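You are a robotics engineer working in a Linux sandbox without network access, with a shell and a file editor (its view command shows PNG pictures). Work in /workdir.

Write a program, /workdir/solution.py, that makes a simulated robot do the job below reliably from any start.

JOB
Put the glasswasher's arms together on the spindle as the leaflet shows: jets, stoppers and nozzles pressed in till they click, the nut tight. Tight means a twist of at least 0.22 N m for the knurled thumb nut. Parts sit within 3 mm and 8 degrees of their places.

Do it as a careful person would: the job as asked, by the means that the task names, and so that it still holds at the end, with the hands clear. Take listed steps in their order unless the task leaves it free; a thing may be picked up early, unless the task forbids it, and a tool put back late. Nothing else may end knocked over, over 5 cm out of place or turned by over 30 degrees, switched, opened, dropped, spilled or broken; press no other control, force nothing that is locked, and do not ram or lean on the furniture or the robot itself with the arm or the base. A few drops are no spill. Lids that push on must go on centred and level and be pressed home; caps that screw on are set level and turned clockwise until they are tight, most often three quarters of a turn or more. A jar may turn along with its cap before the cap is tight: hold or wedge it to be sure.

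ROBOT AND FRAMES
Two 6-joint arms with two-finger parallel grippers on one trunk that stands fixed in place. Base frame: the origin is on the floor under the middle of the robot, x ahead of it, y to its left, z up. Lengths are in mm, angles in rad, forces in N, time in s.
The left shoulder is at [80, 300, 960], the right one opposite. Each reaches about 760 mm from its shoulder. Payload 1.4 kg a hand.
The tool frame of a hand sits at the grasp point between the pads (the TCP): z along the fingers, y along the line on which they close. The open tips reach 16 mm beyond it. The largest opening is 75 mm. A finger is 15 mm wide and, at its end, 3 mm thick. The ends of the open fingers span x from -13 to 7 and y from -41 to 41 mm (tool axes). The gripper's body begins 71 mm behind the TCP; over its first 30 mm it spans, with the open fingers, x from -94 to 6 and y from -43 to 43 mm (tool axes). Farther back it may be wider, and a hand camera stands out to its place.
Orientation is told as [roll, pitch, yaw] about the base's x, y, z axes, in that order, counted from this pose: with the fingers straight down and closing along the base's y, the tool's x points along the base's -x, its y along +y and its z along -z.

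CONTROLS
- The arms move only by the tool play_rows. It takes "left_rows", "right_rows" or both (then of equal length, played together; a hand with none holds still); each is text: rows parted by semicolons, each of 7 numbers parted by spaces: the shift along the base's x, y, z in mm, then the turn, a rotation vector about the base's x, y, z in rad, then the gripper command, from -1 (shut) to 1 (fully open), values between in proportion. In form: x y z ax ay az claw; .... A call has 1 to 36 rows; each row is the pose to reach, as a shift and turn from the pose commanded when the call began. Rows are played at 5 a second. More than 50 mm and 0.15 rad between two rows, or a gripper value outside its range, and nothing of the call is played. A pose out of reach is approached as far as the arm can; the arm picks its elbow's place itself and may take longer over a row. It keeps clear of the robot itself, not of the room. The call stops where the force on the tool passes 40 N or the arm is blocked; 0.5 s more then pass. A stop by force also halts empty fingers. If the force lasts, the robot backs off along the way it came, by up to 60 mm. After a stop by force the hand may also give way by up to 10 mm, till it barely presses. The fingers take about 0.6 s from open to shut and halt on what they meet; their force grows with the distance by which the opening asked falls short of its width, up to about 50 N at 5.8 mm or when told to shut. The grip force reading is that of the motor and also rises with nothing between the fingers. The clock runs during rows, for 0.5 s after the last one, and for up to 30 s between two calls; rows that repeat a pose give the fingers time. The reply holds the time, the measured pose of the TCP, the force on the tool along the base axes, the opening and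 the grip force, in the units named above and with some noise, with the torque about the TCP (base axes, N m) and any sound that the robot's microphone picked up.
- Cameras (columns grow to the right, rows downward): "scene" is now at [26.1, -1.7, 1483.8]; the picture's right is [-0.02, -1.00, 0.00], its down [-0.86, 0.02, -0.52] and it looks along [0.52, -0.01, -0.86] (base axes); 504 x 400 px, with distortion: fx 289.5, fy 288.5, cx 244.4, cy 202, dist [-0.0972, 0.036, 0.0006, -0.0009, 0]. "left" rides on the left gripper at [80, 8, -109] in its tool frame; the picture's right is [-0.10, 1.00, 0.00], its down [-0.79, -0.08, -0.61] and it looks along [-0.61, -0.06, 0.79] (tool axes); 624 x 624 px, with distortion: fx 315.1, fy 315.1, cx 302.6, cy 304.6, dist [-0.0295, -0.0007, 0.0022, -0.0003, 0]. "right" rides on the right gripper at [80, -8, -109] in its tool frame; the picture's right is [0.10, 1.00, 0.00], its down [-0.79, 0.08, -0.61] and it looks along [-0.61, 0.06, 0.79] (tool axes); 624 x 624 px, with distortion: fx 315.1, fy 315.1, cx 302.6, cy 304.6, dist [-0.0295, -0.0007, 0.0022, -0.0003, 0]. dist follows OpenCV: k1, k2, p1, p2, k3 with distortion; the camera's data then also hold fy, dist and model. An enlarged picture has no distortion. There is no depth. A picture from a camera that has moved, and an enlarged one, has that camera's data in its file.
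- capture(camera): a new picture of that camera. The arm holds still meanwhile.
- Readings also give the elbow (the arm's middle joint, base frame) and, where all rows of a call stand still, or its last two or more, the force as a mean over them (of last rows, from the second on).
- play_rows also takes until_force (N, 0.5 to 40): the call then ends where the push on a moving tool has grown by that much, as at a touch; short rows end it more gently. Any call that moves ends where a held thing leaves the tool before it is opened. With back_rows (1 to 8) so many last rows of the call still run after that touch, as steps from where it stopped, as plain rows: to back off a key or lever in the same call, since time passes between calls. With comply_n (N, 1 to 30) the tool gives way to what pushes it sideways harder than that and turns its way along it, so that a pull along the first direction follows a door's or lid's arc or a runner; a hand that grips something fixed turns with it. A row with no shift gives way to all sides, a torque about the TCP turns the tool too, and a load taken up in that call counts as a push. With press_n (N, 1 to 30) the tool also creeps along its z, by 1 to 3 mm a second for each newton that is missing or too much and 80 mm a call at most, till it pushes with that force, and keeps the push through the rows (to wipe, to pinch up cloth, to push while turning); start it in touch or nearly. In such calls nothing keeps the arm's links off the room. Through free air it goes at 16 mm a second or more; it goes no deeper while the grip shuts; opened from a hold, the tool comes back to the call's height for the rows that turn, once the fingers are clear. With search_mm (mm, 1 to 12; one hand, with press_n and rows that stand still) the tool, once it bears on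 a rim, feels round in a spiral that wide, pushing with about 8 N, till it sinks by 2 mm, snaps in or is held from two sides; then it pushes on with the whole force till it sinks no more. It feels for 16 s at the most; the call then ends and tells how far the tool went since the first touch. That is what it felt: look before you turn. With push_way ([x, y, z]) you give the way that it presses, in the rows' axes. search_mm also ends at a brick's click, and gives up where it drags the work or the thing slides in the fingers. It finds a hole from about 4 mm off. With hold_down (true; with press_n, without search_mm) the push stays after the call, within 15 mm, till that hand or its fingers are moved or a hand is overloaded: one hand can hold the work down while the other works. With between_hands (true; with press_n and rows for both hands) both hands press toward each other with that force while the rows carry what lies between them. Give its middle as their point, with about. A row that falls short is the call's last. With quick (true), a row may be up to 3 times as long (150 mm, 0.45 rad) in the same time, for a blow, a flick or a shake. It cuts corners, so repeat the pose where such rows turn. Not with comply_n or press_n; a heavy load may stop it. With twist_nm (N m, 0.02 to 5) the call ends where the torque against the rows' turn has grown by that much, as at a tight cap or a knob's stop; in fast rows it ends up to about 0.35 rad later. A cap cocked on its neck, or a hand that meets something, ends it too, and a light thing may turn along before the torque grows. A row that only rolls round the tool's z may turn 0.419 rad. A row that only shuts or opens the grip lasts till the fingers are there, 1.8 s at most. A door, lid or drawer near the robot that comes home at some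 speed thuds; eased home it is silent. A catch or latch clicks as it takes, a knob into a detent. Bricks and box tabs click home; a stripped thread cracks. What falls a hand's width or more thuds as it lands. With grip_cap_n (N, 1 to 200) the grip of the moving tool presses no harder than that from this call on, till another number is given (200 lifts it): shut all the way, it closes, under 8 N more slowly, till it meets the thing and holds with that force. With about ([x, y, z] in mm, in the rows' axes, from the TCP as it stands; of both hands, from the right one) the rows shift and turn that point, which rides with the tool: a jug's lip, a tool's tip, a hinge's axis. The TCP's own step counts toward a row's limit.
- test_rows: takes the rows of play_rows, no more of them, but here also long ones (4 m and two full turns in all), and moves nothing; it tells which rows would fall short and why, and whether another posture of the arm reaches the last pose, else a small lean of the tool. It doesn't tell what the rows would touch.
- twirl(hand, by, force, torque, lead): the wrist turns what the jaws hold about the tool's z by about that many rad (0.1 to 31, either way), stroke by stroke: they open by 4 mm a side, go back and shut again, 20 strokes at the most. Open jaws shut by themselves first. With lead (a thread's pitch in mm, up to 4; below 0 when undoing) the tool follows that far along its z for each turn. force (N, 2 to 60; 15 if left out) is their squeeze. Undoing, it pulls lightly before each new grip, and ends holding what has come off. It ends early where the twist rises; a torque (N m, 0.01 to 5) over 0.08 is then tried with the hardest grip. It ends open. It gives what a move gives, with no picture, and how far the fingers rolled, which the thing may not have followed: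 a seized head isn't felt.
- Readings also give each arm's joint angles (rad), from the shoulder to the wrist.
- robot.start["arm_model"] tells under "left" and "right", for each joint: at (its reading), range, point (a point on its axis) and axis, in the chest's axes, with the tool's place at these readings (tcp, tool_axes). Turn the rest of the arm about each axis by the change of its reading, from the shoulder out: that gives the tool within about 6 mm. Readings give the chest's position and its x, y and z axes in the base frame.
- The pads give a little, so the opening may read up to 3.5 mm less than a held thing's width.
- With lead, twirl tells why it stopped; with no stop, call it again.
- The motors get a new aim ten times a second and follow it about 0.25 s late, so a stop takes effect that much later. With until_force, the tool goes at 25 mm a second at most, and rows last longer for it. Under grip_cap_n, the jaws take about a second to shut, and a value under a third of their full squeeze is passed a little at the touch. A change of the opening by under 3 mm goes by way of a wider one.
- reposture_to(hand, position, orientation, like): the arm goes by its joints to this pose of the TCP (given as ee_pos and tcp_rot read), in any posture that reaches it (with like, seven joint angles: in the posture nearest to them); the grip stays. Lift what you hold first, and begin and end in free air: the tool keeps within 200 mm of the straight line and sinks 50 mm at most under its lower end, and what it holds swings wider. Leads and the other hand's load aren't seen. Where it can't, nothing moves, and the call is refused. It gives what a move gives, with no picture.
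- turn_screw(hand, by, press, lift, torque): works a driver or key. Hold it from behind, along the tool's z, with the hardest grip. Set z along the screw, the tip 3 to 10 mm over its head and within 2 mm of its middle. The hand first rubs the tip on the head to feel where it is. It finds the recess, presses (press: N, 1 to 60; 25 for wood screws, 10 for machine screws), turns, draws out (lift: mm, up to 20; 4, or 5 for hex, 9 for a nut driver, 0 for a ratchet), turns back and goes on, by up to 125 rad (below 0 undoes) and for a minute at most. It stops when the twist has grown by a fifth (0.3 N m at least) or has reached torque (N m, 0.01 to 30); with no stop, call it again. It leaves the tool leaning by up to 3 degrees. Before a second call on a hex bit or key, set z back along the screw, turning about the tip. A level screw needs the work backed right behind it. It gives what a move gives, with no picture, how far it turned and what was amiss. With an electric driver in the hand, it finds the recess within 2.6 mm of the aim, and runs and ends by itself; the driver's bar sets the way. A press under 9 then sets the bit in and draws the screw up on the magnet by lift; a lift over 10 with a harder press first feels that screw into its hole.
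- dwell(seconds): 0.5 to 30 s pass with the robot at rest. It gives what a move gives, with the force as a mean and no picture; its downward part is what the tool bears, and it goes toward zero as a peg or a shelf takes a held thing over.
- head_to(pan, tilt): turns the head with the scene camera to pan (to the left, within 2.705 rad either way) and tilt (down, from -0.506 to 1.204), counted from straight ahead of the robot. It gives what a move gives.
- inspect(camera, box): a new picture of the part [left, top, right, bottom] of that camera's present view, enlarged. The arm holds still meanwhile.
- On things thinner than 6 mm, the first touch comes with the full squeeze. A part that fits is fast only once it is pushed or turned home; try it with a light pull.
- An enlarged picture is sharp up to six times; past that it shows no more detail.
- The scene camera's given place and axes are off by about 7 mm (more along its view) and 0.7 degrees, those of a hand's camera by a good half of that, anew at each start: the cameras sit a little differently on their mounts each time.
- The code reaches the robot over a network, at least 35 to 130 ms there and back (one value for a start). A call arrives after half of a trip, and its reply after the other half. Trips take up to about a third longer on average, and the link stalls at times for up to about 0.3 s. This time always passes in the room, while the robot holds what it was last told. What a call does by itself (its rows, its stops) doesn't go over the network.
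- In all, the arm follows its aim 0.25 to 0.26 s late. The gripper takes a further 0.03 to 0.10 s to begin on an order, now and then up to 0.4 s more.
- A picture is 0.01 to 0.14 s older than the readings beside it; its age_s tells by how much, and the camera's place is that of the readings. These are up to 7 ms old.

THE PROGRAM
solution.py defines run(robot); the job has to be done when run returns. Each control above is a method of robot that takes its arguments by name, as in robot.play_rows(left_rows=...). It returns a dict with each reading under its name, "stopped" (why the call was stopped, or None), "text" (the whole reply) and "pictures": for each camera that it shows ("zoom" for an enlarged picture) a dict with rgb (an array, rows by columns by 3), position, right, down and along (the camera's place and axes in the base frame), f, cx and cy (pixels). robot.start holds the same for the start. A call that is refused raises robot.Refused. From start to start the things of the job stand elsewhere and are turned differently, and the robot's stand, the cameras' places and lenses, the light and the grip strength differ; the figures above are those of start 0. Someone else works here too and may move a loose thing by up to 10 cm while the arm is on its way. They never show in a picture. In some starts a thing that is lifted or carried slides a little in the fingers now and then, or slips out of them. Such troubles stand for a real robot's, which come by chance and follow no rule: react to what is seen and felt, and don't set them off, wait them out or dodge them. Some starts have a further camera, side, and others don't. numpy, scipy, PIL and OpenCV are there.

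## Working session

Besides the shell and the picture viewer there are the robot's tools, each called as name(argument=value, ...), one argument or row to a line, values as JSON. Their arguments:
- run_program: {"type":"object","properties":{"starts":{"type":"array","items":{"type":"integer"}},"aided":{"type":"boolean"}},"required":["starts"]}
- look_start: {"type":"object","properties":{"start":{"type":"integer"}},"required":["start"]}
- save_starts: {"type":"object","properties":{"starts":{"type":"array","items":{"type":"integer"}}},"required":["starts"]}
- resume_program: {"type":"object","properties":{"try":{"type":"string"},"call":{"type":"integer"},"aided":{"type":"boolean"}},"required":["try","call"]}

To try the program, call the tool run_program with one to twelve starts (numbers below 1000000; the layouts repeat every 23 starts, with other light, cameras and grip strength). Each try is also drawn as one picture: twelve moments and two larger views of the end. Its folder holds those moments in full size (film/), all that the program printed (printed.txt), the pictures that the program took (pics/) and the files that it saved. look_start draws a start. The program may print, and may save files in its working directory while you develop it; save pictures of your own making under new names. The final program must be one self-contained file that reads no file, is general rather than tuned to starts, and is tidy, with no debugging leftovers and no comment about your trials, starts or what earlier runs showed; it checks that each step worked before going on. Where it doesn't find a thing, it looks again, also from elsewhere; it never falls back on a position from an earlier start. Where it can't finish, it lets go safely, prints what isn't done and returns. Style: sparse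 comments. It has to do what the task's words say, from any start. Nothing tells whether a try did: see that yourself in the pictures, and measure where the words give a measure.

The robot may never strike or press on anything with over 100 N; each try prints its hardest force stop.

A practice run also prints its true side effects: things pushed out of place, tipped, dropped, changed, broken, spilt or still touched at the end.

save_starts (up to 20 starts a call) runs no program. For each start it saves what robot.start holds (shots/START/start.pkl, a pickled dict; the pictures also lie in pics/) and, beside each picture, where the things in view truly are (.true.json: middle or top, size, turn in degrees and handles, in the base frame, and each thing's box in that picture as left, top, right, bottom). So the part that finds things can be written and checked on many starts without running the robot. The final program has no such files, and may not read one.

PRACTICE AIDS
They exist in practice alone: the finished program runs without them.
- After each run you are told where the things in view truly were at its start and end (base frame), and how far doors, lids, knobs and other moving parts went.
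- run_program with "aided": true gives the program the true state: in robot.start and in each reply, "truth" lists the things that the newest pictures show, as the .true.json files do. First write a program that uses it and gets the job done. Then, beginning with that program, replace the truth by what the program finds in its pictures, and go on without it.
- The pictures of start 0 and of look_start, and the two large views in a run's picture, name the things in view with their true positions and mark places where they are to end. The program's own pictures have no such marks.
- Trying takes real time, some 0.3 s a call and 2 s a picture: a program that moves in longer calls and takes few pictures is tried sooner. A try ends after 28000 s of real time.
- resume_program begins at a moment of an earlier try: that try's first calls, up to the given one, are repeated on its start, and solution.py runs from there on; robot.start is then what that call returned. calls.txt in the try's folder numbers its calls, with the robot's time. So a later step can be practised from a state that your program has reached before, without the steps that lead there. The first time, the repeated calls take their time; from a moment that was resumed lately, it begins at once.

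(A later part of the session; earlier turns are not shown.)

```bash
cd /workdir; cat src/a_geometry.py src/b_kinematics.py src/c_shapes.py src/d_models.py
```

```text
"""Assembles the glasswasher's wash and rinse arms on their spindle.

The hand cameras survey the table and calibrate both arms. Each part is then
measured closely, gripped, measured again in the hand, fitted and checked.
Lengths are in mm and angles in rad.
"""
from copy import copy
from functools import cached_property, lru_cache
from itertools import islice, product

import cv2
import numpy as np
from scipy import ndimage, sparse
from scipy.sparse.csgraph import connected_components
from scipy.spatial import ConvexHull
from scipy.spatial.transform import Rotation

DEG = np.pi / 180
UP = np.array([0., 0., 1.])
TOOL_DOWN = np.diag([-1., 1., -1.])
TABLE = 740.  # the calibration shifts the frame until the table top lies here
SIDES = {"right": -1, "left": 1}
JOINTS = [0, 1, 3, 4, 5, 6]


class Trouble(Exception):
    """A step did not work out."""


class Missing(Trouble):
    """A thing is not where it was thought to be."""


class Hopeless(Exception):
    """The job cannot be finished."""


def vec(*values):
    return np.array(values, float)


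def norm(v):
    return np.linalg.norm(v, axis=-1)


def unit(v):
    return v / np.maximum(norm(v), 1e-12)[..., None]


def wrap(angle, period=2 * np.pi):
    return (angle + period / 2) % period - period / 2


def skew(v):
    x, y, z = np.moveaxis(np.asarray(v, float), -1, 0)
    o = 0 * x
    return np.stack([o, -z, y, z, o, -x, -y, x, o], -1).reshape(x.shape + (3, 3))


def turn(v):
    return cv2.Rodrigues(np.asarray(v, float))[0]


def turn_of(matrix):
    return Rotation.from_matrix(matrix).as_rotvec()


def nearest_rotation(matrix):
    u, _, vt = np.linalg.svd(matrix)
    return u @ vt


def frame(rotation=None, position=(0, 0, 0)):
    pose = np.eye(4)
    if rotation is not None:
        pose[:3, :3] = rotation
    pose[:3, 3] = position
    return pose


def level(position, yaw=0.):
    return frame(turn(yaw * UP), position)


def yaw_of(pose):
    return np.arctan2(pose[1, 0], pose[0, 0])


def inverse(pose):
    return frame(pose[:3, :3].T, -pose[:3, 3] @ pose[:3, :3])


def apply(pose, points):
    return np.asarray(points, float) @ pose[:3, :3].T + pose[:3, 3]


def moved(pose, shift=(0, 0, 0), rotation=(0, 0, 0)):
    return frame(turn(rotation) @ pose[:3, :3], pose[:3, 3] + shift)


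def gap(pose, origin):
    """Shift and rotation vector that lead from origin to pose."""
    return np.r_[pose[:3, 3] - origin[:3, 3], turn_of(pose[:3, :3] @ origin[:3, :3].T)]


def tool_axes(heading, lean):
    """Fingers close level; with lean > 0 they point forward along the heading."""
    return turn(heading * UP) @ turn([0, -lean, 0]) @ TOOL_DOWN


def tip_onto(a, b):
    """Smallest rotation that takes direction a to b."""
    axis = np.cross(a, b)
    if norm(axis) < 1e-9:
        return np.eye(3) if a @ b > 0 else turn(np.pi * unit(np.cross(a, [.6, .8, .1])))
    return turn(unit(axis) * np.arctan2(norm(axis), a @ b))


def tilt_of(pose):
    return np.arccos(np.clip(pose[2, 2], -1, 1))


class Picture:
    """A hand camera's picture; pose is the best estimate of the camera's true pose."""

    blocked = None  # a mask of the pixels whose edges are to be ignored

    def __init__(self, data, side, joints, play, opening):
        self.rgb = np.asarray(data["rgb"], np.uint8)
        self.side, self.joints, self.play, self.opening = side, joints, play, opening
        self.f = data["f"]
        self.matrix = np.array([[self.f, 0, data["cx"]], [0, data.get("fy", self.f), data["cy"]], [0, 0, 1.]])
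        self.dist = np.array(data.get("dist", np.zeros(5)), float)
        axes = nearest_rotation(np.c_[data["right"], data["down"], data["along"]])
        self.read = frame(axes, data["position"])
        self.pose = self.read.copy()
        self.tool = None
        self.size = vec(self.rgb.shape[1], self.rgb.shape[0])

    @property
    def eye(self):
        return self.pose[:3, 3]

    def local(self, points):
        return (np.asarray(points, float) - self.eye) @ self.pose[:3, :3]

    def project(self, points):
        p = self.local(points)
        depth = np.maximum(p[..., 2], 1.)
        x, y = np.clip(p[..., 0] / depth, -2, 2), np.clip(p[..., 1] / depth, -2, 2)
        if self.dist.any():
            k1, k2, p1, p2, k3 = self.dist
            r2 = x * x + y * y
            s = 1 + r2 * (k1 + r2 * (k2 + r2 * k3))
            x, y = (x * s + 2 * p1 * x * y + p2 * (r2 + 2 * x * x),
                    y * s + 2 * p2 * x * y + p1 * (r2 + 2 * y * y))
        k = self.matrix
        return np.stack([x * k[0, 0] + k[0, 2], y * k[1, 1] + k[1, 2]], -1)

    def normalise(self, pixels):
        pixels = np.asarray(pixels, float).reshape(-1, 1, 2)
        return cv2.undistortPoints(pixels, self.matrix, self.dist).reshape(-1, 2)

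    def rays(self, pixels):
        xy = self.normalise(pixels)
        return unit(np.c_[xy, np.ones(len(xy))]) @ self.pose[:3, :3].T

    def shows(self, pixels, margin=2):
        return ((pixels >= margin) & (pixels <= self.size - 1 - margin)).all(-1)


def sample(image, pixels):
    pixels = np.asarray(pixels, np.float32)
    flat = pixels.reshape(-1, pixels.shape[-2], 2)
    values = cv2.remap(image, flat, None, cv2.INTER_LINEAR, borderMode=cv2.BORDER_REPLICATE)
    return values.reshape(pixels.shape[:-1] + image.shape[2:])


class Chain:
    """An arm's kinematics as the motors tell it, and a fitted model of the true arm."""

    HOME = vec(0, 0, np.pi / 2, np.pi / 2, np.pi / 2, 0)
    # Errors: a shift and turn before each joint, the camera's mount, sag, and each joint's play.
    MEAN = np.r_[0, 0, 0, 0, -.85 * DEG, 0, 0, 0, 0, 0, .3 * DEG, 0, np.zeros(30),
                 vec(.03, .01, .48, .9) * DEG, vec(-.17, -.05, -.01, -.05, -.09, -.08) * DEG]
    SPREAD = np.r_[(np.array([[10, 5, 3, .15, .45, .35], [.4, .3, .5, .1, .45, .1], [.4, .3, .5, .1, .4, .1],
                              [.6, .3, .4, .1, 2.6, .1], [.3, .3, .4, 1.5, .1, .1], [.3, .3, .5, .5, .1, 2.9],
                              [2.8, 2.8, 2.6, .3, .3, .3]]) * [1, 1, 1, DEG, DEG, DEG]).ravel(),
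                   vec(.02, .02, .15, .25) * DEG, np.full(6, .03 * DEG)]

    def __init__(self, model, chest):
        self.at = np.array(model["at"])[JOINTS]
        self.limits = np.array(model["range"])[JOINTS]
        self.points = np.array(model["point"])[JOINTS] + chest
        self.axes = unit(np.array(model["axis"])[JOINTS])
        self.tool = frame(nearest_rotation(np.array(model["tool_axes"]).T), np.array(model["tcp"]) + chest)
        self.tool, self.axes, self.points = self.walk(self.HOME)[:3]
        self.at = self.HOME
        self.shoulder = self.points[0]
        self.errors = self.MEAN.copy()
        self.grip = np.eye(4)  # the fingers' true frame within the flange's tool frame

    def walk(self, q, links=None):
        rotation, shift = np.eye(3), np.zeros(3)
        axes, points, frames = [], [], []
        for j in range(6):
            p = self.points[j]
            frames.append(rotation)
            if links is not None:
                step = turn(links[j, 3:])
                shift = shift + rotation @ (links[j, :3] + p - step @ p)
                rotation = rotation @ step
            axes.append(rotation @ self.axes[j])
            points.append(rotation @ p + shift)
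            step = turn(self.axes[j] * (q[j] - self.at[j]))
            shift = shift + rotation @ (p - step @ p)
            rotation = rotation @ step
        return frame(rotation, shift) @ self.tool, np.array(axes), np.array(points), frames

    def forward(self, q):
        return self.walk(q)[0]

    def weight_moments(self, q):
        tool, axes, p, _ = self.walk(q)
        masses = [(1, 1.4, (p[1] + p[2]) / 2), (2, 1.1, (p[2] + p[3]) / 2), (4, .8, (p[3] + p[5]) / 2),
                  (5, .9, apply(tool, [-44, 0, -110]))]
        moments = np.zeros(6)
        for last, mass, centre in masses:
            lever = centre - p[:last + 1]
            moments[:last + 1] += mass * 9.81e-3 * (axes[:last + 1, 1] * lever[:, 0] - axes[:last + 1, 0] * lever[:, 1])
        return moments[1:5]

    def true_walk(self, q, play):
        bent = q + self.errors[46:] * play
        bent[1:5] += self.errors[42:46] * self.weight_moments(q)
        return self.walk(bent, self.errors[:36].reshape(6, 6))

    def true_tool(self, q, play=0.):
        return self.true_walk(q, play)[0] @ self.grip

    def true_camera(self, picture):
        """The camera's true pose and its derivatives by the errors."""
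        q = picture.joints
        tool, axes, points, frames = self.true_walk(q, picture.play)
        mount = inverse(self.forward(q)) @ picture.read
        pose = tool @ moved(mount, self.errors[36:39], self.errors[39:42])
        blocks = []
        for axes_j, origin in zip(frames + [tool[:3, :3]], [*points, pose[:3, 3]]):
            blocks.append(np.block([[axes_j, skew(origin - pose[:3, 3]) @ axes_j], [np.zeros((3, 3)), axes_j]]))
        by_joint = np.c_[np.cross(axes, pose[:3, 3] - points), axes].T
        blocks += [by_joint[:, 1:5] * self.weight_moments(q), by_joint * picture.play]
        return pose, np.hstack(blocks)

    def place(self, picture):
        picture.pose = self.true_camera(picture)[0]
        picture.tool = self.true_tool(picture.joints, picture.play)

    def rebase(self, change):
        """Carries the whole true arm along with a change of the world's frame."""
        pivot = self.points[0]
        self.errors[:3] = apply(change, pivot + self.errors[:3]) - pivot
        self.errors[3:6] = turn_of(change[:3, :3] @ turn(self.errors[3:6]))

    def angles(self, pose):
        """Closed-form angles of the elbow-up posture for an ideal arm, or None."""
        p = self.points
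        offset = apply(inverse(self.tool), [p[5, 0], p[5, 1], p[4, 2]])
        wrist = apply(pose, offset) - self.shoulder
        bearing = np.arctan2(wrist[1], wrist[0])
        axes = turn(-bearing * UP) @ pose[:3, :3]
        pitch = np.arctan2(axes[0, 2], -axes[2, 2])
        drop = p[3, 2] - p[4, 2]
        u = norm(wrist[:2]) - drop * np.sin(pitch) - (p[1, 0] - p[0, 0])
        v = wrist[2] + drop * np.cos(pitch) - (p[1, 2] - p[0, 2])
        upper, fore = norm(p[2] - p[1]), norm(p[3] - p[2])
        bend = (u * u + v * v - upper ** 2 - fore ** 2) / (2 * upper * fore)
        if abs(bend) > 1.06:
            return None
        bend = np.arccos(np.clip(bend, -1, 1))
        shoulder = np.arctan2(u, v) - np.arctan2(fore * np.sin(bend), upper + fore * np.cos(bend))
        elbow = bend + np.arcsin((p[3, 2] - p[2, 2]) / fore)
        across = np.arcsin(np.clip(axes[1, 2], -1, 1))
        rest = turn([-across, 0, 0]) @ turn([0, pitch, 0]) @ axes
        signs = np.sign(self.axes.sum(1))
        return vec(bearing * signs[0], shoulder, elbow, np.pi - pitch - shoulder - elbow,
                   np.pi / 2 + across * signs[4], np.arctan2(-rest[0, 1], rest[1, 1]) * signs[5])

    def solve(self, pose, forward=None):
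        """Angles at which the given forward map, by default the motors' own, yields the pose."""
        forward = forward or self.forward
        aim = pose
        for _ in range(8):
            q = self.angles(aim)
            if q is None:
                return None
            miss = inverse(forward(q)) @ pose
            if norm(miss[:3, 3]) < .03 and np.trace(miss) > 4 - 1e-7:
                return q
            aim = aim @ miss
        return q if norm(miss[:3, 3]) < .5 else None

    def room(self, q):
        """Least distance of any joint from its end or from the stretched elbow."""
        return min((q - self.limits[:, 0]).min(), (self.limits[:, 1] - q).min(), q[2] - .45)

    def reach(self, pose, margin=.04):
        """Motor angles that bring the true tool to the pose, or None."""
        q = self.angles(pose)
        if q is None or self.room(q) < -.3:
            return None
        q = self.solve(pose, self.true_tool)
        return q if q is not None and self.room(q) >= margin else None


class Solid:
    """A convex piece of a thing, with the circles on it that show as edges."""

    def __init__(self, points, colour, rims=()):
        self.points, self.colour, self.rims, self.fine_rims = np.asarray(points, float), colour, list(rims), []
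        self.planes = np.unique(ConvexHull(self.points).equations.round(5), axis=0)
        self.low, self.high = self.points.min(0), self.points.max(0)
        self.centre = (self.low + self.high) / 2
        self.radius = norm(self.points - self.centre).max()
        self.round = False

    def crossing(self, eye, points):
        """Where each ray from the eye enters the solid (1 at the point itself); inf for a miss."""
        rays = points - eye
        entry = np.full(len(points), np.inf)
        reach = rays @ (self.centre - eye)
        near = (norm(self.centre - eye) ** 2 - self.radius ** 2) * (rays * rays).sum(1) < reach * reach
        if near.any():
            slope = rays[near] @ self.planes[:, :3].T
            t = -(self.planes[:, :3] @ eye + self.planes[:, 3]) / np.where(np.abs(slope) < 1e-9, 1e-9, slope)
            first, last = np.where(slope < 0, t, -np.inf).max(1), np.where(slope >= 0, t, np.inf).min(1)
            entry[near] = np.where((first < last) & (last > 0), first, np.inf)
        return entry

    def distance(self, points):
        """Each point's distance from the box or upright cylinder round the solid; negative inside."""
        off, half = points - self.centre, (self.high - self.low) / 2
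        if self.round:
            off, half = np.c_[np.hypot(off[:, 0], off[:, 1]), off[:, 2]], half[1:]
        beyond = np.abs(off) - half
        return norm(np.maximum(beyond, 0)) + np.minimum(beyond.max(1), 0)

    def skin(self, spacing):
        """Points all over the surface."""
        points = []
        for a, b, c in self.points[ConvexHull(self.points).simplices]:
            count = int(max(norm(a - b), norm(b - c), norm(c - a)) / spacing * 1.5) + 1
            u, v = np.array([(i, j) for i in range(count + 1) for j in range(count + 1 - i)]).T / count
            points.append(a + u[:, None] * (b - a) + v[:, None] * (c - a))
        points = np.vstack(points)
        points = points[np.argsort(-norm(points - self.centre))]
        return points[np.unique(np.floor(points / spacing), axis=0, return_index=True)[1]]


def circle(radius, z, x=0., y=0., count=40):
    angles = np.arange(count) * 2 * np.pi / count
    return np.c_[x + radius * np.cos(angles), y + radius * np.sin(angles), np.full(count, z)]


def lathe(profile, colour, x=0., y=0., rims=()):
    """A solid of revolution from (radius, height) pairs; rims are such pairs too."""
    solid = Solid(np.vstack([circle(r, z, x, y) for r, z in profile]), colour, [(r, z, x, y) for r, z in rims])
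    solid.round = True
    return solid


def disc(radius, low, high, colour, x=0., bore=None, chamfer=1.4, bevel=.6):
    profile = [(radius - bevel, low), (radius, low + bevel), (radius, high - bevel), (radius - bevel, high)]
    solid = lathe(profile, colour, x, rims=[(bore, high - chamfer)] if bore else [])
    if bore:
        solid.fine_rims = [(bore + chamfer, high, x, 0), (radius - bevel / 2, high - bevel / 2, x, 0)]
    return solid


def box(xs, ys, zs, colour):
    return Solid([(x, y, z) for x in xs for y in ys for z in zs], colour)


def bar(corners, low, high, bevel, colour):
    """A prism with rounded edges; corners outline a quarter of it."""
    levels = [(end + way * bevel * rise, bevel * cut) for end, way in ((low, 1), (high, -1))
              for rise, cut in ((0, 1), (.29, .29), (1, 0))]
    return Solid([((x - cut) * i, (y - cut) * j, z) for x, y in corners for i in (-1, 1) for j in (-1, 1)
                  for z, cut in levels], colour)


@lru_cache(64)
def gripper_at(opening):
    waist = [(6, 0, -10.5), (6, 8.1, -10.5), (-24, 0, -10.5), (-32, 5.5, -10.5)]
    tip = [(6, 0, 16), (6, 2.8, 16.4), (-5.3, 0, 16), (-9, 2.8, 15.5), (-18, 0, 1), *waist]
    blade = [(6, 0, -52), (6, 25, -52), (-50, 0, -52), (-94, 22, -52), (-62, 12, -32), *waist]
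    root = [(x, y, z) for x in (-94, 6) for y in (3, 26) for z in (-50, -69)]
    solids = [Solid((np.array(piece) + [0, opening / 2, 0]) * [1, side, 1], "black")
              for piece in (tip, blade, root) for side in (-1, 1)]
    camera = box((-12, 12), (-20, 20), (-12, 12), None).points @ turn([0, 37.7 * DEG, 0]) + [87, 0, -118.5]
    return solids + [box((-94, 7), (-43, 43), (-61, -88), None), box((-94, -70), (-43, 43), (-88, -110), None),
                     lathe([(30, -88), (30, -185)], None, x=-44), box((-20, 85), (-12, 12), (-116, -129), None),
                     Solid(camera, None)]


def gripper(opening):
    """The gripper's pieces in the tool frame: fingertips, blades, roots, body, and last the camera."""
    return gripper_at(round(opening * 5) / 5)


@lru_cache(1)
def gripper_skin():
    """Points on the shut gripper, the way each moves as it opens, and the berth each is given."""
    pieces = zip(gripper(0), [2.5] * 2 + [7] * 2 + [11] * 7, [-1, 1] * 3 + [0] * 5)
    skins = [(solid.skin(spacing), way) for solid, spacing, way in pieces]
    points = np.vstack([skin for skin, _ in skins])
    ways = np.concatenate([np.full(len(skin), way) for skin, way in skins])
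    return points, ways[:, None] * vec(0, .5, 0), np.clip((4 - points[:, 2]) / 15, 0, 4)


class Kind:
    """A kind of thing. Its frame stands on its foot; a long thing lies along x."""

    def __init__(self, name, colour, solids, count=1, waist=None, stem=0., sockets=(), weight=0.):
        self.name, self.colour, self.solids, self.count, self.weight = name, colour, solids, count, weight
        self.waist, self.stem, self.sockets = waist, stem, sockets  # waist: the heights fit to be gripped
        points = np.vstack([solid.points for solid in solids])
        self.height, self.radius = points[:, 2].max(), norm(points[:, :2]).max()
        self.centre, self.half = (points.max(0) + points.min(0)) / 2, np.ptp(points, axis=0) / 2
        self.round = self.radius < 20

    @cached_property
    def skin(self):
        return np.vstack([solid.skin(4 if self.round else 7) for solid in self.solids])


def plug(name, colour, count, stem, shoulder, profile):
    peg = lathe([(stem - .7, 0), (stem, .7), (stem, shoulder + .4)], colour)
    body = lathe([(profile[0][0] - .6, shoulder), (profile[0][0], shoulder + .6), *profile], colour)
    return Kind(name, colour, [peg, body], count, (shoulder + .6, profile[0][1]), shoulder)


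def wash_arm():
    sockets = [(side * x, 26.) for x in (50, 83, 116, 149) for side in (-1, 1)]
    rings = [disc(11.2, 17.4, z, "grey", x, 6.7, 1.2) if abs(x) > 140 else disc(9.5, 17.4, z, "grey", x, 4.95, 1.2)
             for x, z in sockets]
    return Kind("wash arm", "grey", [bar([(139, 17), (167, 12)], 0, 18, 3, "grey"),
                                     disc(22, 0, 22, "grey", bore=6.6), *rings],
                waist=(1, 17), sockets=sockets, weight=1.2)


def rinse_arm():
    sockets = [(side * x, 23.) for x in (60.5, 116) for side in (-1, 1)]
    rings = [disc(7, 15.4, z, "", x, 4) for x, z in sockets]
    return Kind("rinse arm", "grey", [bar([(135, 6.7)], 2, 16, 1, ""), disc(17, 0, 18, "", bore=6.7), *rings],
                waist=(3, 15), sockets=sockets, weight=1.8)


def stand():
    solids = [bar([(30, 150)], 0, 5, 1.5, "grey"), bar([(115, 30)], 0, 5, 1.5, "grey"), disc(22, 4, 19.5, ""),
              lathe([(6, 19), (6, 110.5)], ""), lathe([(4.95, 110), (4.95, 128), (3.8, 130)], "")]
    for order, at, half, seat in (([1, 0, 2], 133, 22.7, 30.5), ([0, 1, 2], 88, 12.75, 85.8)):
        horn = [(half, seat), (half - 4.8, seat), (half - 4.8, seat + 5.5), (half - 1.5, seat + 11), (half, seat + 11)]
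        block = [(y, z) for y in (-half, half) for z in (5, seat)]
        for outline in (block, horn, [(-y, z) for y, z in horn]):
            solids += [Solid(np.array([(side * at + x, y, z) for x in (-4.8, 4.8) for y, z in outline])[:, order], "black")
                       for side in (-1, 1)]
    bolts = [lathe([(5, 4), (5, 8)], None, x, y) for x, y in ((55, 0), (-55, 0), (0, 70), (0, -70))]
    return Kind("stand", "grey", solids + bolts)


BLUE = plug("blue jet", "blue", 4, 4.7, 6.6, [(8, 17), (5, 21.1)])
YELLOW = plug("yellow jet", "yellow", 2, 4.7, 6.6, [(8, 17), (5, 21.1)])
NOZZLE = plug("nozzle", "red", 4, 3.65, 6, [(7, 16.2), (3.6, 21)])
STOPPER = plug("stopper", "black", 2, 6.45, 7, [(10.45, 17.2), (9, 18.8)])
BUSH = Kind("bush", "white", [disc(16, 0, 12, "white", bore=6.5)], 2, (.6, 11.4))
SLEEVE = Kind("sleeve", "green", [disc(12.5, 0, 30, "green", bore=6.5)], 1, (.6, 29.4))
NUT = Kind("nut", "grey", [disc(17.8, 4.3, 18, "", bore=5.1, chamfer=.8, bevel=.8), lathe([(12, 0), (12, 4.5)], None)],
           1, (5, 17.4), weight=1.3)
WASH, RINSE, STAND = wash_arm(), rinse_arm(), stand()
RACK = Kind("rack", "white", [box((-80, 80), (-100, 100), (1.5, 20), "grey")])
LEAFLET = Kind("leaflet", "white", [box((0, 4), (-212, 212), (0, 300), "grey")])
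LEAFLET_LEAN = frame(turn([0, 30 * DEG, 0]))
PLATFORM = Kind("platform", None, [box((-300, 175), (-440, 440), (0, 865), None)])
SPINDLE_TOP = 130.
FIXTURES = [STAND, RACK, LEAFLET]
PARTS = [WASH, RINSE, BLUE, YELLOW, NOZZLE, SLEEVE, BUSH, NUT, STOPPER]


def flipped(kind, pose):
    return pose @ frame(turn([np.pi, 0, 0]), kind.height * UP)


def resting(kind, place, yaw, pitch=0., roll=0.):
    """The pose of a thing thus turned whose middle is over a place and whose lowest point is level with it."""
    axes = turn(yaw * UP) @ turn([0, pitch, 0]) @ turn([roll, 0, 0])
    return frame(axes, place - np.r_[(axes @ kind.centre)[:2], (kind.skin @ axes[2]).min()])
```

```bash
cd /workdir; cat src/e_edges.py src/g_arm.py
```

```text
def smooth_step(values, low, high):
    return np.clip((values - low) / (high - low), 0, 1)


def likeness(rgb, colour, white):
    """How much each pixel looks like the named colour, from 0 to 1."""
    r, g, b = np.moveaxis((rgb + np.float32(6)) / white, -1, 0)
    top, low = np.maximum(np.maximum(r, g), b), np.minimum(np.minimum(r, g), b)
    if colour == "blue":
        return smooth_step(b / r, 1.25, 1.7)
    if colour == "red":
        return smooth_step(r / np.maximum(g, b), 1.75, 2.3) * smooth_step(g / b, 1.7, 1.35)
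    if colour == "yellow":
        return smooth_step(g / b, 1.45, 1.95) * smooth_step(r / g, 1.95, 1.6)
    if colour == "green":
        return smooth_step(g / np.maximum(r, b), 1.08, 1.3)
    if colour == "black":
        return smooth_step(r / b, 1.26, 1.1) * smooth_step(top / low, 1.5, 1.3) * smooth_step(top, 1.75, 1.3)
    if colour == "white":
        return smooth_step(top / low, 1.3, 1.15) * smooth_step(low, 1.5, 2.1)
    return smooth_step(r / g, 1.19, 1.1) * smooth_step(top / low, 1.55, 1.35) * smooth_step(low, .8, 1.15)


def resample(picture, corners, spacing):
    """Samples along a closed polygon, evenly spaced in the picture: points in space and their directions.

    The corners are given in the camera's axes, and so are the results.
    """
    pixels = corners[:, :2] / corners[:, 2:] * picture.f
    lengths = norm(np.roll(pixels, -1, 0) - pixels) + 1e-6
    ends = np.cumsum(lengths)
    count = int(np.clip(ends[-1] / spacing, 12, 1500))
    along = (np.arange(count) + .5) * ends[-1] / count
    index = np.searchsorted(ends, along)
    first, last = corners[index], np.roll(corners, -1, 0)[index]
    left = (ends[index] - along) / lengths[index]
    share = (1 - left) * first[:, 2] / ((1 - left) * first[:, 2] + left * last[:, 2])
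    return first + (last - first) * share[:, None], unit(last - first)


def in_front(points, depth=25.):
    """Corners of the part of a convex solid that lies beyond a depth."""
    ahead, behind = points[points[:, 2] >= depth], points[points[:, 2] < depth, None]
    cuts = behind + (ahead - behind) * (depth - behind[..., 2:]) / (ahead[:, 2:] - behind[..., 2:])
    return np.vstack([ahead, cuts.reshape(-1, 3)])


def outline(picture, solids, pose, hidden_by=(), spacing=5.):
    """The edges that a thing shows: points and directions in its own frame, and their colours."""
    camera = inverse(pose) @ picture.pose
    eye, back, found = camera[:3, 3], inverse(camera), []
    for solid in solids:
        local = in_front(apply(back, solid.points))
        if len(local) < 4 or solid.colour is None:
            continue
        hull = cv2.convexHull((local[:, :2] / local[:, 2:] * picture.f).astype(np.float32), returnPoints=False).ravel()
        curves = [(local[hull], solid.colour)]
        for r, z, x, y in solid.rims + solid.fine_rims * (picture.f > 600):
            ring = apply(back, circle(r, z, x, y))
            if eye[2] - z > max(5, .08 * norm(ring[0])) and ring[:, 2].min() > 25:
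                curves.append((ring, ""))
        for number, (corners, colour) in enumerate(curves):
            points, ways = resample(picture, corners, spacing)
            points, ways = apply(camera, points), ways @ camera[:3, :3].T
            pixels = picture.project(apply(pose, points))
            keep = picture.shows(pixels, 6)
            if picture.blocked is not None:
                keep &= sample(picture.blocked, pixels[None])[0] == 0
            if number == 1 and picture.f > 600:  # the near side of a bore lies behind its lip
                rays = unit(eye - points)
                keep &= (rays * unit((points - solid.centre) * [1, 1, 0])).sum(1) < rays[:, 2]
            found.append((points[keep], ways[keep], np.full(keep.sum(), colour, object), np.full(keep.sum(), solid)))
    if not found:
        return np.zeros((0, 3)), np.zeros((0, 3)), np.zeros(0, object)
    points, ways, colours, owners = map(np.concatenate, zip(*found))
    keep = in_sight(picture, apply(pose, points), hidden_by)
    for solid in solids:
        keep &= (owners == solid) | (solid.crossing(eye, points) > np.where(colours == solid.colour, 1e9, 1.002))
    return points[keep], ways[keep], colours[keep]


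def in_sight(picture, points, hidden_by):
    keep = np.ones(len(points), bool)
    for solids, pose in hidden_by:
        back = inverse(pose)
        eye, local = apply(back, picture.eye), apply(back, points)
        for solid in solids:
            keep &= solid.crossing(eye, local) > 1
    return keep


def find_edges(picture, points, ways, colours, reach):
    """Looks across each edge for the likeliest step: its pixel, the normal and its strength."""
    pixels = picture.project(points)
    along = unit(picture.project(points + .2 * ways) - pixels)
    normals = np.c_[along[:, 1], -along[:, 0]]
    step = max(.5, reach / 20)
    sheen = int(.7 * picture.f / picture.local(points)[:, 2].mean() / step)  # a glossy thing pales toward its outline
    offsets = np.arange(-reach - (8 + sheen) * step, reach + 8.1 * step, step)
    lines = pixels[:, None] + offsets[:, None] * normals[:, None]
    profile = np.mean([sample(picture.rgb, lines + k * along[:, None]) for k in (-1.5, 0, 1.5)], 0, np.float32)
    slope = ndimage.gaussian_filter1d(profile, max(.8 / step, 1.), axis=1, order=1)
    strength = norm(slope) / step
    weight = np.sqrt(strength / (profile.mean(-1) + 30))
    for colour in set(colours) - {""}:
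        rows = colours == colour
        inside = ndimage.uniform_filter1d(likeness(profile[rows], colour, picture.white), 3, axis=1)
        contrast = [np.roll(inside, within, 1) - np.roll(inside, -4, 1) for within in (4, 4 + sheen)]
        weight[rows] *= .15 + np.maximum(np.maximum(contrast[0], .8 * contrast[1]), 0)
    if picture.blocked is not None:
        weight *= sample(picture.blocked, lines) == 0
    peak = (strength >= np.roll(strength, 1, 1)) & (strength > np.roll(strength, -1, 1)) & (np.abs(offsets) <= reach)
    score = weight * peak * np.exp(-.5 * (offsets / reach) ** 2)
    best = np.clip(score.argmax(1), 1, len(offsets) - 2)
    rows = np.arange(len(best))
    a, b, c = (strength[rows, best + k] for k in (-1, 0, 1))
    shift = offsets[best] + step * np.clip(.5 * (a - c) / np.minimum(a - 2 * b + c, -1e-6), -.5, .5)
    return pixels + shift[:, None] * normals, normals, smooth_step(score[rows, best], .03, .16)


def fit_pose(views, solids, pose, spread, reaches, pivot=(0, 0, 0), prior=None):
    """Fits a thing's pose to its edges in several pictures.

    views holds (picture, what hides it) pairs, spread the prior's deviations (shift of the pivot, then
    turn), and reaches the search widths in mm. Returns the pose, the share of its edges that are seen
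    where they belong, and the covariance.
    """
    prior = pose if prior is None else prior
    spread = np.asarray(spread, float)
    stiffness = np.linalg.inv(spread) if spread.ndim == 2 else np.diag(spread ** -2.)
    hinge = frame(position=pivot)
    share, hessian = 0., stiffness
    for reach in reaches:
        edges = []
        for picture, hidden_by in views:
            scale = picture.f / max(picture.local(apply(pose, pivot))[2], 60)
            points, ways, colours = outline(picture, solids, pose, hidden_by)
            if len(points) > 5:
                width = max(reach * scale, 2.)
                found = find_edges(picture, apply(pose, points), ways @ pose[:3, :3].T, colours, width)
                edges.append((picture, points, width, max(1., .3 * scale), *found))
        if not edges:
            return pose, 0., np.linalg.inv(stiffness)
        for softness in (.6, .35, .25, .2):
            centre = apply(pose, pivot)
            hessian, gradient = stiffness.copy(), stiffness @ gap(pose @ hinge, prior @ hinge)
            good = total = 0
            for picture, points, width, near, pixels, normals, strength in edges:
                world = apply(pose, points)
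                local = picture.local(world)
                miss = ((picture.project(world) - pixels) * normals).sum(1)
                slope = np.c_[normals, -(normals * local[:, :2]).sum(1) / local[:, 2]] * (picture.f / local[:, 2:])
                slope = slope @ picture.pose[:3, :3].T
                jacobian = np.c_[slope, np.cross(world - centre, slope)]
                weight = strength / (1 + (miss / max(softness * width, .6 * near)) ** 2) ** 2
                weight /= (.5 * near) ** 2 * (4 + len(points) / 25)
                hessian += jacobian.T * weight @ jacobian
                gradient += jacobian.T @ (weight * miss)
                good, total = good + strength @ np.exp(-.8 * (miss / near) ** 2), total + len(points)
            step = -np.linalg.solve(hessian, gradient)
            pose = moved(pose @ hinge, step[:3], step[3:]) @ inverse(hinge)
            share = good / total
    return pose, share, np.linalg.inv(hessian)


def likely_poses(view, solids, pose, spread, pivot, count=4):
    """The distinct few poses round this one whose edges best meet the picture's, sought from coarse to fine."""
    picture, centre, hinge = view[0], apply(pose, pivot), frame(position=pivot)
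    points, ways, _ = outline(picture, solids, pose, view[1], 11.)
    if len(points) < 10:
        return []
    points, scale = apply(pose, points), picture.f / picture.local(centre)[2]
    x, y = unit(picture.project(points + .2 * ways @ pose[:3, :3].T) - picture.project(points)).T[..., None]
    image, random, seeds = np.log(picture.rgb + np.float32(30)), np.random.default_rng(0), np.zeros((1, 6))
    for blur, scatter, kept in ((1.2, 1., 16), (.7, .25, 12), (.4, .1, count)):
        blur = max(blur * scale, 2)
        slopes = [cv2.Sobel(cv2.GaussianBlur(image, (0, 0), blur), -1, *order, scale=blur / 4) for order in ((1, 0), (0, 1))]
        sizes = np.resize(seeds, (1200, 6)) + scatter * random.normal(size=(1200, 6))
        offsets = sizes @ spread.T
        turns = Rotation.from_rotvec(offsets[:, 3:]).as_matrix()
        pixels = picture.project((points - centre) @ turns.swapaxes(1, 2) + centre + offsets[:, None, :3])
        right, down = (sample(slope, pixels) for slope in slopes)
        steps = np.maximum(norm(right * y - down * x) - 2 * norm(right * x + down * y), 0) * picture.shows(pixels)
        scores = (steps / (steps + .1)).mean(1) * (1 - .01 * (sizes ** 2).sum(1))
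        seeds = np.zeros((kept, 6))
        for seed in seeds:
            seed[:] = sizes[scores.argmax()]
            scores[norm(pixels - pixels[scores.argmax()]).mean(1) < max(2 * blur, 1.5 * scale)] = -1
    return [moved(pose @ hinge, *np.split(spread @ seed, 2)) @ inverse(hinge) for seed in seeds]


def close_fit(view, solids, pose, spread, pivot, depth=1.5):
    """Fits a pose in a close-up: from the expected one and, unless that fits well, from others round it.

    The apparent size tells the distance only to within depth, so the expected pose has its say in that.
    """
    spread = np.diag(spread) if np.ndim(spread) == 1 else spread
    ray, covariance = unit(apply(pose, pivot) - view[0].eye), spread @ spread.T
    weights = np.linalg.solve(covariance[:3, :3], ray)
    covariance[:3, :3] += 2 * depth ** 2 * np.outer(ray, ray)
    best, share, _ = fit_pose([view], solids, pose, covariance, (1.2, .8, .6), pivot)
    for start in likely_poses(view, solids, pose, 1.3 * spread, pivot) if share < .82 else ():
        found = fit_pose([view], solids, start, covariance, (2.2, 1.3, .8, .6), pivot, pose)
        if found[1] > share + .03:
            best, share, _ = found
        if share > .7:
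            break
    shift = apply(best, pivot) - apply(pose, pivot)
    return moved(best, -ray * (shift @ weights) / (ray @ weights + depth ** -2)), share


class Arm:
    """Moves one arm. Each motor trails its command by a lag of friction, and each link its motor by some play."""

    STIFFNESS = vec(80, 80, 80, 10, 10, 10)  # N m per rad
    BAND = vec(6, 22, 15, 14, 10, 11) / 1000

    def __init__(self, robot, side):
        self.robot, self.side = robot, side
        self.chain = Chain(robot.start["arm_model"][side], np.array(robot.start["chest position"]))
        self.ahead, self.behind = self.BAND.copy(), -self.BAND  # the lags, which are learnt on the way
        self.motors = np.array(robot.start[side + "_joint angles"])[JOINTS]
        self.claw, self.play, self.bend, self.lost, self.heard = 1., np.zeros(6), 0., False, ""
        self.weight, self.spot = 0., np.zeros(3)  # what the tool carries, and where on it that and any push act
        self.read(robot.start)
        self.aim = self.motors

    @property
    def slack(self):
        return np.maximum(-self.chain.errors[46:], 1e-5)

    @property
    def q(self):
        return self.motors - self.slack * self.play

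    @property
    def pose(self):
        return self.chain.true_tool(self.q)

    def pass_through(self, motors):
        self.play = np.clip(self.play + (motors - self.motors) / self.slack, -1, 1)
        self.motors = motors

    def read(self, reply):
        roll, pitch, yaw = reply[self.side + "_tcp_rot"]
        axes = turn(yaw * UP) @ turn([0, pitch, 0]) @ turn([roll, 0, 0]) @ TOOL_DOWN
        joints = np.array(reply[self.side + "_joint angles"])[JOINTS]
        finer = self.chain.solve(frame(axes, reply[self.side + "_ee_pos"]))
        self.pass_through(joints if finer is None or np.abs(finer - joints).max() > .05 else finer)
        self.opening = reply[self.side + "_opening"]
        self.force = np.array(reply.get(self.side + "_mean force", reply[self.side + "_ft_force"]))
        self.torque = np.array(reply[self.side + "_torque"])
        self.heard += str(reply.get("heard") or "")
        self.reply = reply

    def wait(self, seconds):
        self.read(self.robot.dwell(seconds=seconds))

    def send(self, aims, claw=None, **options):
        """Plays commanded joint angles as rows; tells why the call was stopped, if it was."""
        self.claw = self.claw if claw is None else claw
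        for first in range(0, len(aims), 36):
            origin = self.chain.forward(self.aim)
            rows = [[*gap(self.chain.forward(aim), origin), self.claw] for aim in aims[first:first + 36]]
            text = "; ".join(" ".join(f"{value:.5f}" for value in row) for row in rows)
            self.read(self.robot.play_rows(**{self.side + "_rows": text}, **options))
            self.aim = aims[first + len(rows) - 1]
            self.lost |= any("out of reach" in key for key in self.reply)
            if self.reply["stopped"]:
                self.aim, self.bend, self.lost = self.motors, 0., True
                break
        return self.reply["stopped"]

    def resync(self):
        """After a stop the command is no longer known; this sets it anew."""
        if self.lost:
            pose = self.chain.forward(self.motors)
            angles = Rotation.from_matrix(pose[:3, :3] @ TOOL_DOWN).as_euler("xyz")
            try:
                self.robot.reposture_to(hand=self.side, position=pose[:3, 3].tolist(), orientation=angles.tolist(),
                                        like=np.insert(self.motors, 2, 0).tolist())
                self.aim, self.bend, self.lost = self.motors, 0., False
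                self.wait(.5)
            except self.robot.Refused:
                pass

    def rows_to(self, start, end, step):
        """Even joint steps in which the tool goes no farther than step."""
        count = int(np.abs(end - start)[:3].max() / .12) + 1
        while True:
            path = np.linspace(start, end, count + 1)
            poses = [self.chain.forward(q) for q in path]
            worst = max(max(norm(g[:3]) / step, norm(g[3:]) / .14) for g in map(gap, poses[1:], poses))
            if worst <= 1:
                return list(path[1:])
            count = max(count + 1, int(count * worst))

    def follow(self, path, step=45., rest=2, pause=False, free=True, push=0., **options):
        """Takes the links through these angles, each led by its lag, and eases out. A joint that stays is unloaded."""
        self.resync()
        aims, start, last, way = [self.aim], self.motors, self.q, np.zeros(6)
        for q in path:
            moves = np.abs(q - last) > .0007
            if pause and not moves.any() and q is not path[-1]:
                continue
            way, last = np.where(moves, np.sign(q - last), way), np.where(moves, q, last)
            lead = np.select([way > 0, way < 0], [self.ahead, self.behind], (self.ahead + self.behind) / 2)
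            bend = self.bending(q) * (self.weight - push)
            if len(aims) == 1 and step < 45:
                aims += self.rows_to(self.aim, start + .85 * lead + (self.bend if push else bend), 45.)
            elif pause and len(aims) > 1:
                aims += [aims[-1]]
            motors = np.where(way, last + self.slack * way, start)
            aims += self.rows_to(aims[-1], motors + lead + bend, step)
            if q is not path[-1]:
                self.pass_through(motors)
        aims[-1:] = [aims[-1] + share * (aims[-2] - aims[-1]) for share in (.4, .1, 0)]
        self.bend = bend
        stopped = self.send(aims[1:] + aims[-1:] * rest, **options)
        lag = self.aim - self.motors - bend
        LAGS.append((self.side, start, self.motors, way, lag, step, free, self.ahead.copy(), self.behind.copy()))  #dev
        if free and not self.lost:
            slid = (np.abs(self.motors - start) > .003) | (way * lag > way * lead)
            learn = .4 * slid * (way * lag > 0) * (np.abs(lag) < 3 * self.BAND)
            self.ahead += learn * (way > 0) * (lag - self.ahead)
            self.behind += learn * (way < 0) * (lag - self.behind)
        return stopped

    def jacobian(self, point, q=None):
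        _, axes, points, _ = self.chain.true_walk(self.q if q is None else q, 0.)
        return np.c_[np.cross(axes, point - points), axes].T

    def near_angles(self, goal, point):
        """Angles that bring a point of the tool to its place at the goal and spare the wrist small changes."""
        q = self.chain.reach(goal, -.02)
        if q is None:
            raise Trouble("out of reach")
        spared = (np.abs(q - self.q) < .012) & (np.arange(6) >= 4)
        q = np.where(spared, self.q, q)
        miss = apply(goal, point) - apply(self.chain.true_tool(q), point)
        q[:3] += np.linalg.solve(self.jacobian(apply(goal, point), q)[:3, :3], miss)
        return q

    def nudge(self, goal, point=(0, 0, 0), step=3., **options):
        return self.follow([self.near_angles(goal, point)], step, **options)

    def swing(self, place, q=None):
        """How a place on the tool moves with the base, the shoulder and the wrist's pitch."""
        return self.jacobian(place, q)[:3, [0, 1, 3]]

    def line_up(self, point, target, within, tries=6):
        """Trims base and wrist till a swing of the shoulder alone would take a point of the tool to the target."""
        for left in range(tries, -1, -1):
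            place = apply(self.pose, point)
            slopes = self.swing(place)
            change = np.linalg.solve(slopes, target - place)
            misses = np.abs(change) * norm(np.cross(slopes.T, unit(slopes[:, 1])))
            note("    line_up", misses * np.sign(change), "height", place[2] - target[2])  #dev
            if misses.max() < within * (1.5 - left / tries / 2) or not left:
                return misses.max()
            change *= misses > .6 * within
            height = (place + slopes @ change - target)[2]
            change[1] = (5 - height) / slopes[2, 1] * (height < 2.5)
            self.follow([self.q + np.insert(change, [2, 3, 3], 0)], 6., 1)

    def swing_by(self, point, rise, **options):
        """Raises or lowers a point of the tool with the shoulder alone."""
        self.follow([self.q + np.eye(6)[1] * rise / self.swing(apply(self.pose, point))[2, 1]], 5., 1, **options)

    def bending(self, q):
        """How far each joint yields to a newton that pushes the spot up."""
        return self.jacobian(apply(self.chain.true_tool(q), self.spot), q)[2] / self.STIFFNESS / 1000

    def give(self):
        """How far the spot then yields."""
        return 1000 * self.bending(self.q) ** 2 @ self.STIFFNESS

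    def push(self, goal, force):
        """Bears down with a force, bending each joint just as far as that takes."""
        return self.follow([self.near_angles(goal, self.spot)], 12., free=False, push=force)

    def relax(self):
        """Takes the command back to where the joints are, so that the tool presses no more."""
        self.follow([self.q], 20., 1, free=False)

    def line(self, end, start=None, step=15.):
        """Joint angles along a straight line of the true tool."""
        start = self.pose if start is None else start
        whole = gap(end, start)
        count = int(max(norm(whole[:3]) / step, norm(whole[3:]) / .1)) + 1
        path = [self.chain.reach(moved(start, *np.split(whole * k / count, 2)), -.02) for k in range(1, count + 1)]
        if any(q is None for q in path):
            raise Trouble("out of reach")
        return path

    def glide(self, end, step=20., **options):
        return self.follow(self.line(end, step=step), step, **options)

    def set_opening(self, opening, **options):
        self.send([self.aim] * 2, float(np.clip(opening / 37.5 - 1, -1, 1)), **options)

    def look(self, window=None):
        """A picture of the hand camera, or of a window of its view."""
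        if window is None:
            data = self.robot.capture(camera=self.side)["pictures"][self.side]
        else:
            data = self.robot.inspect(camera=self.side, box=window)["pictures"]["zoom"]
        picture = Picture(data, self.side, self.motors, self.play, self.opening)
        self.chain.place(picture)
        return picture
```

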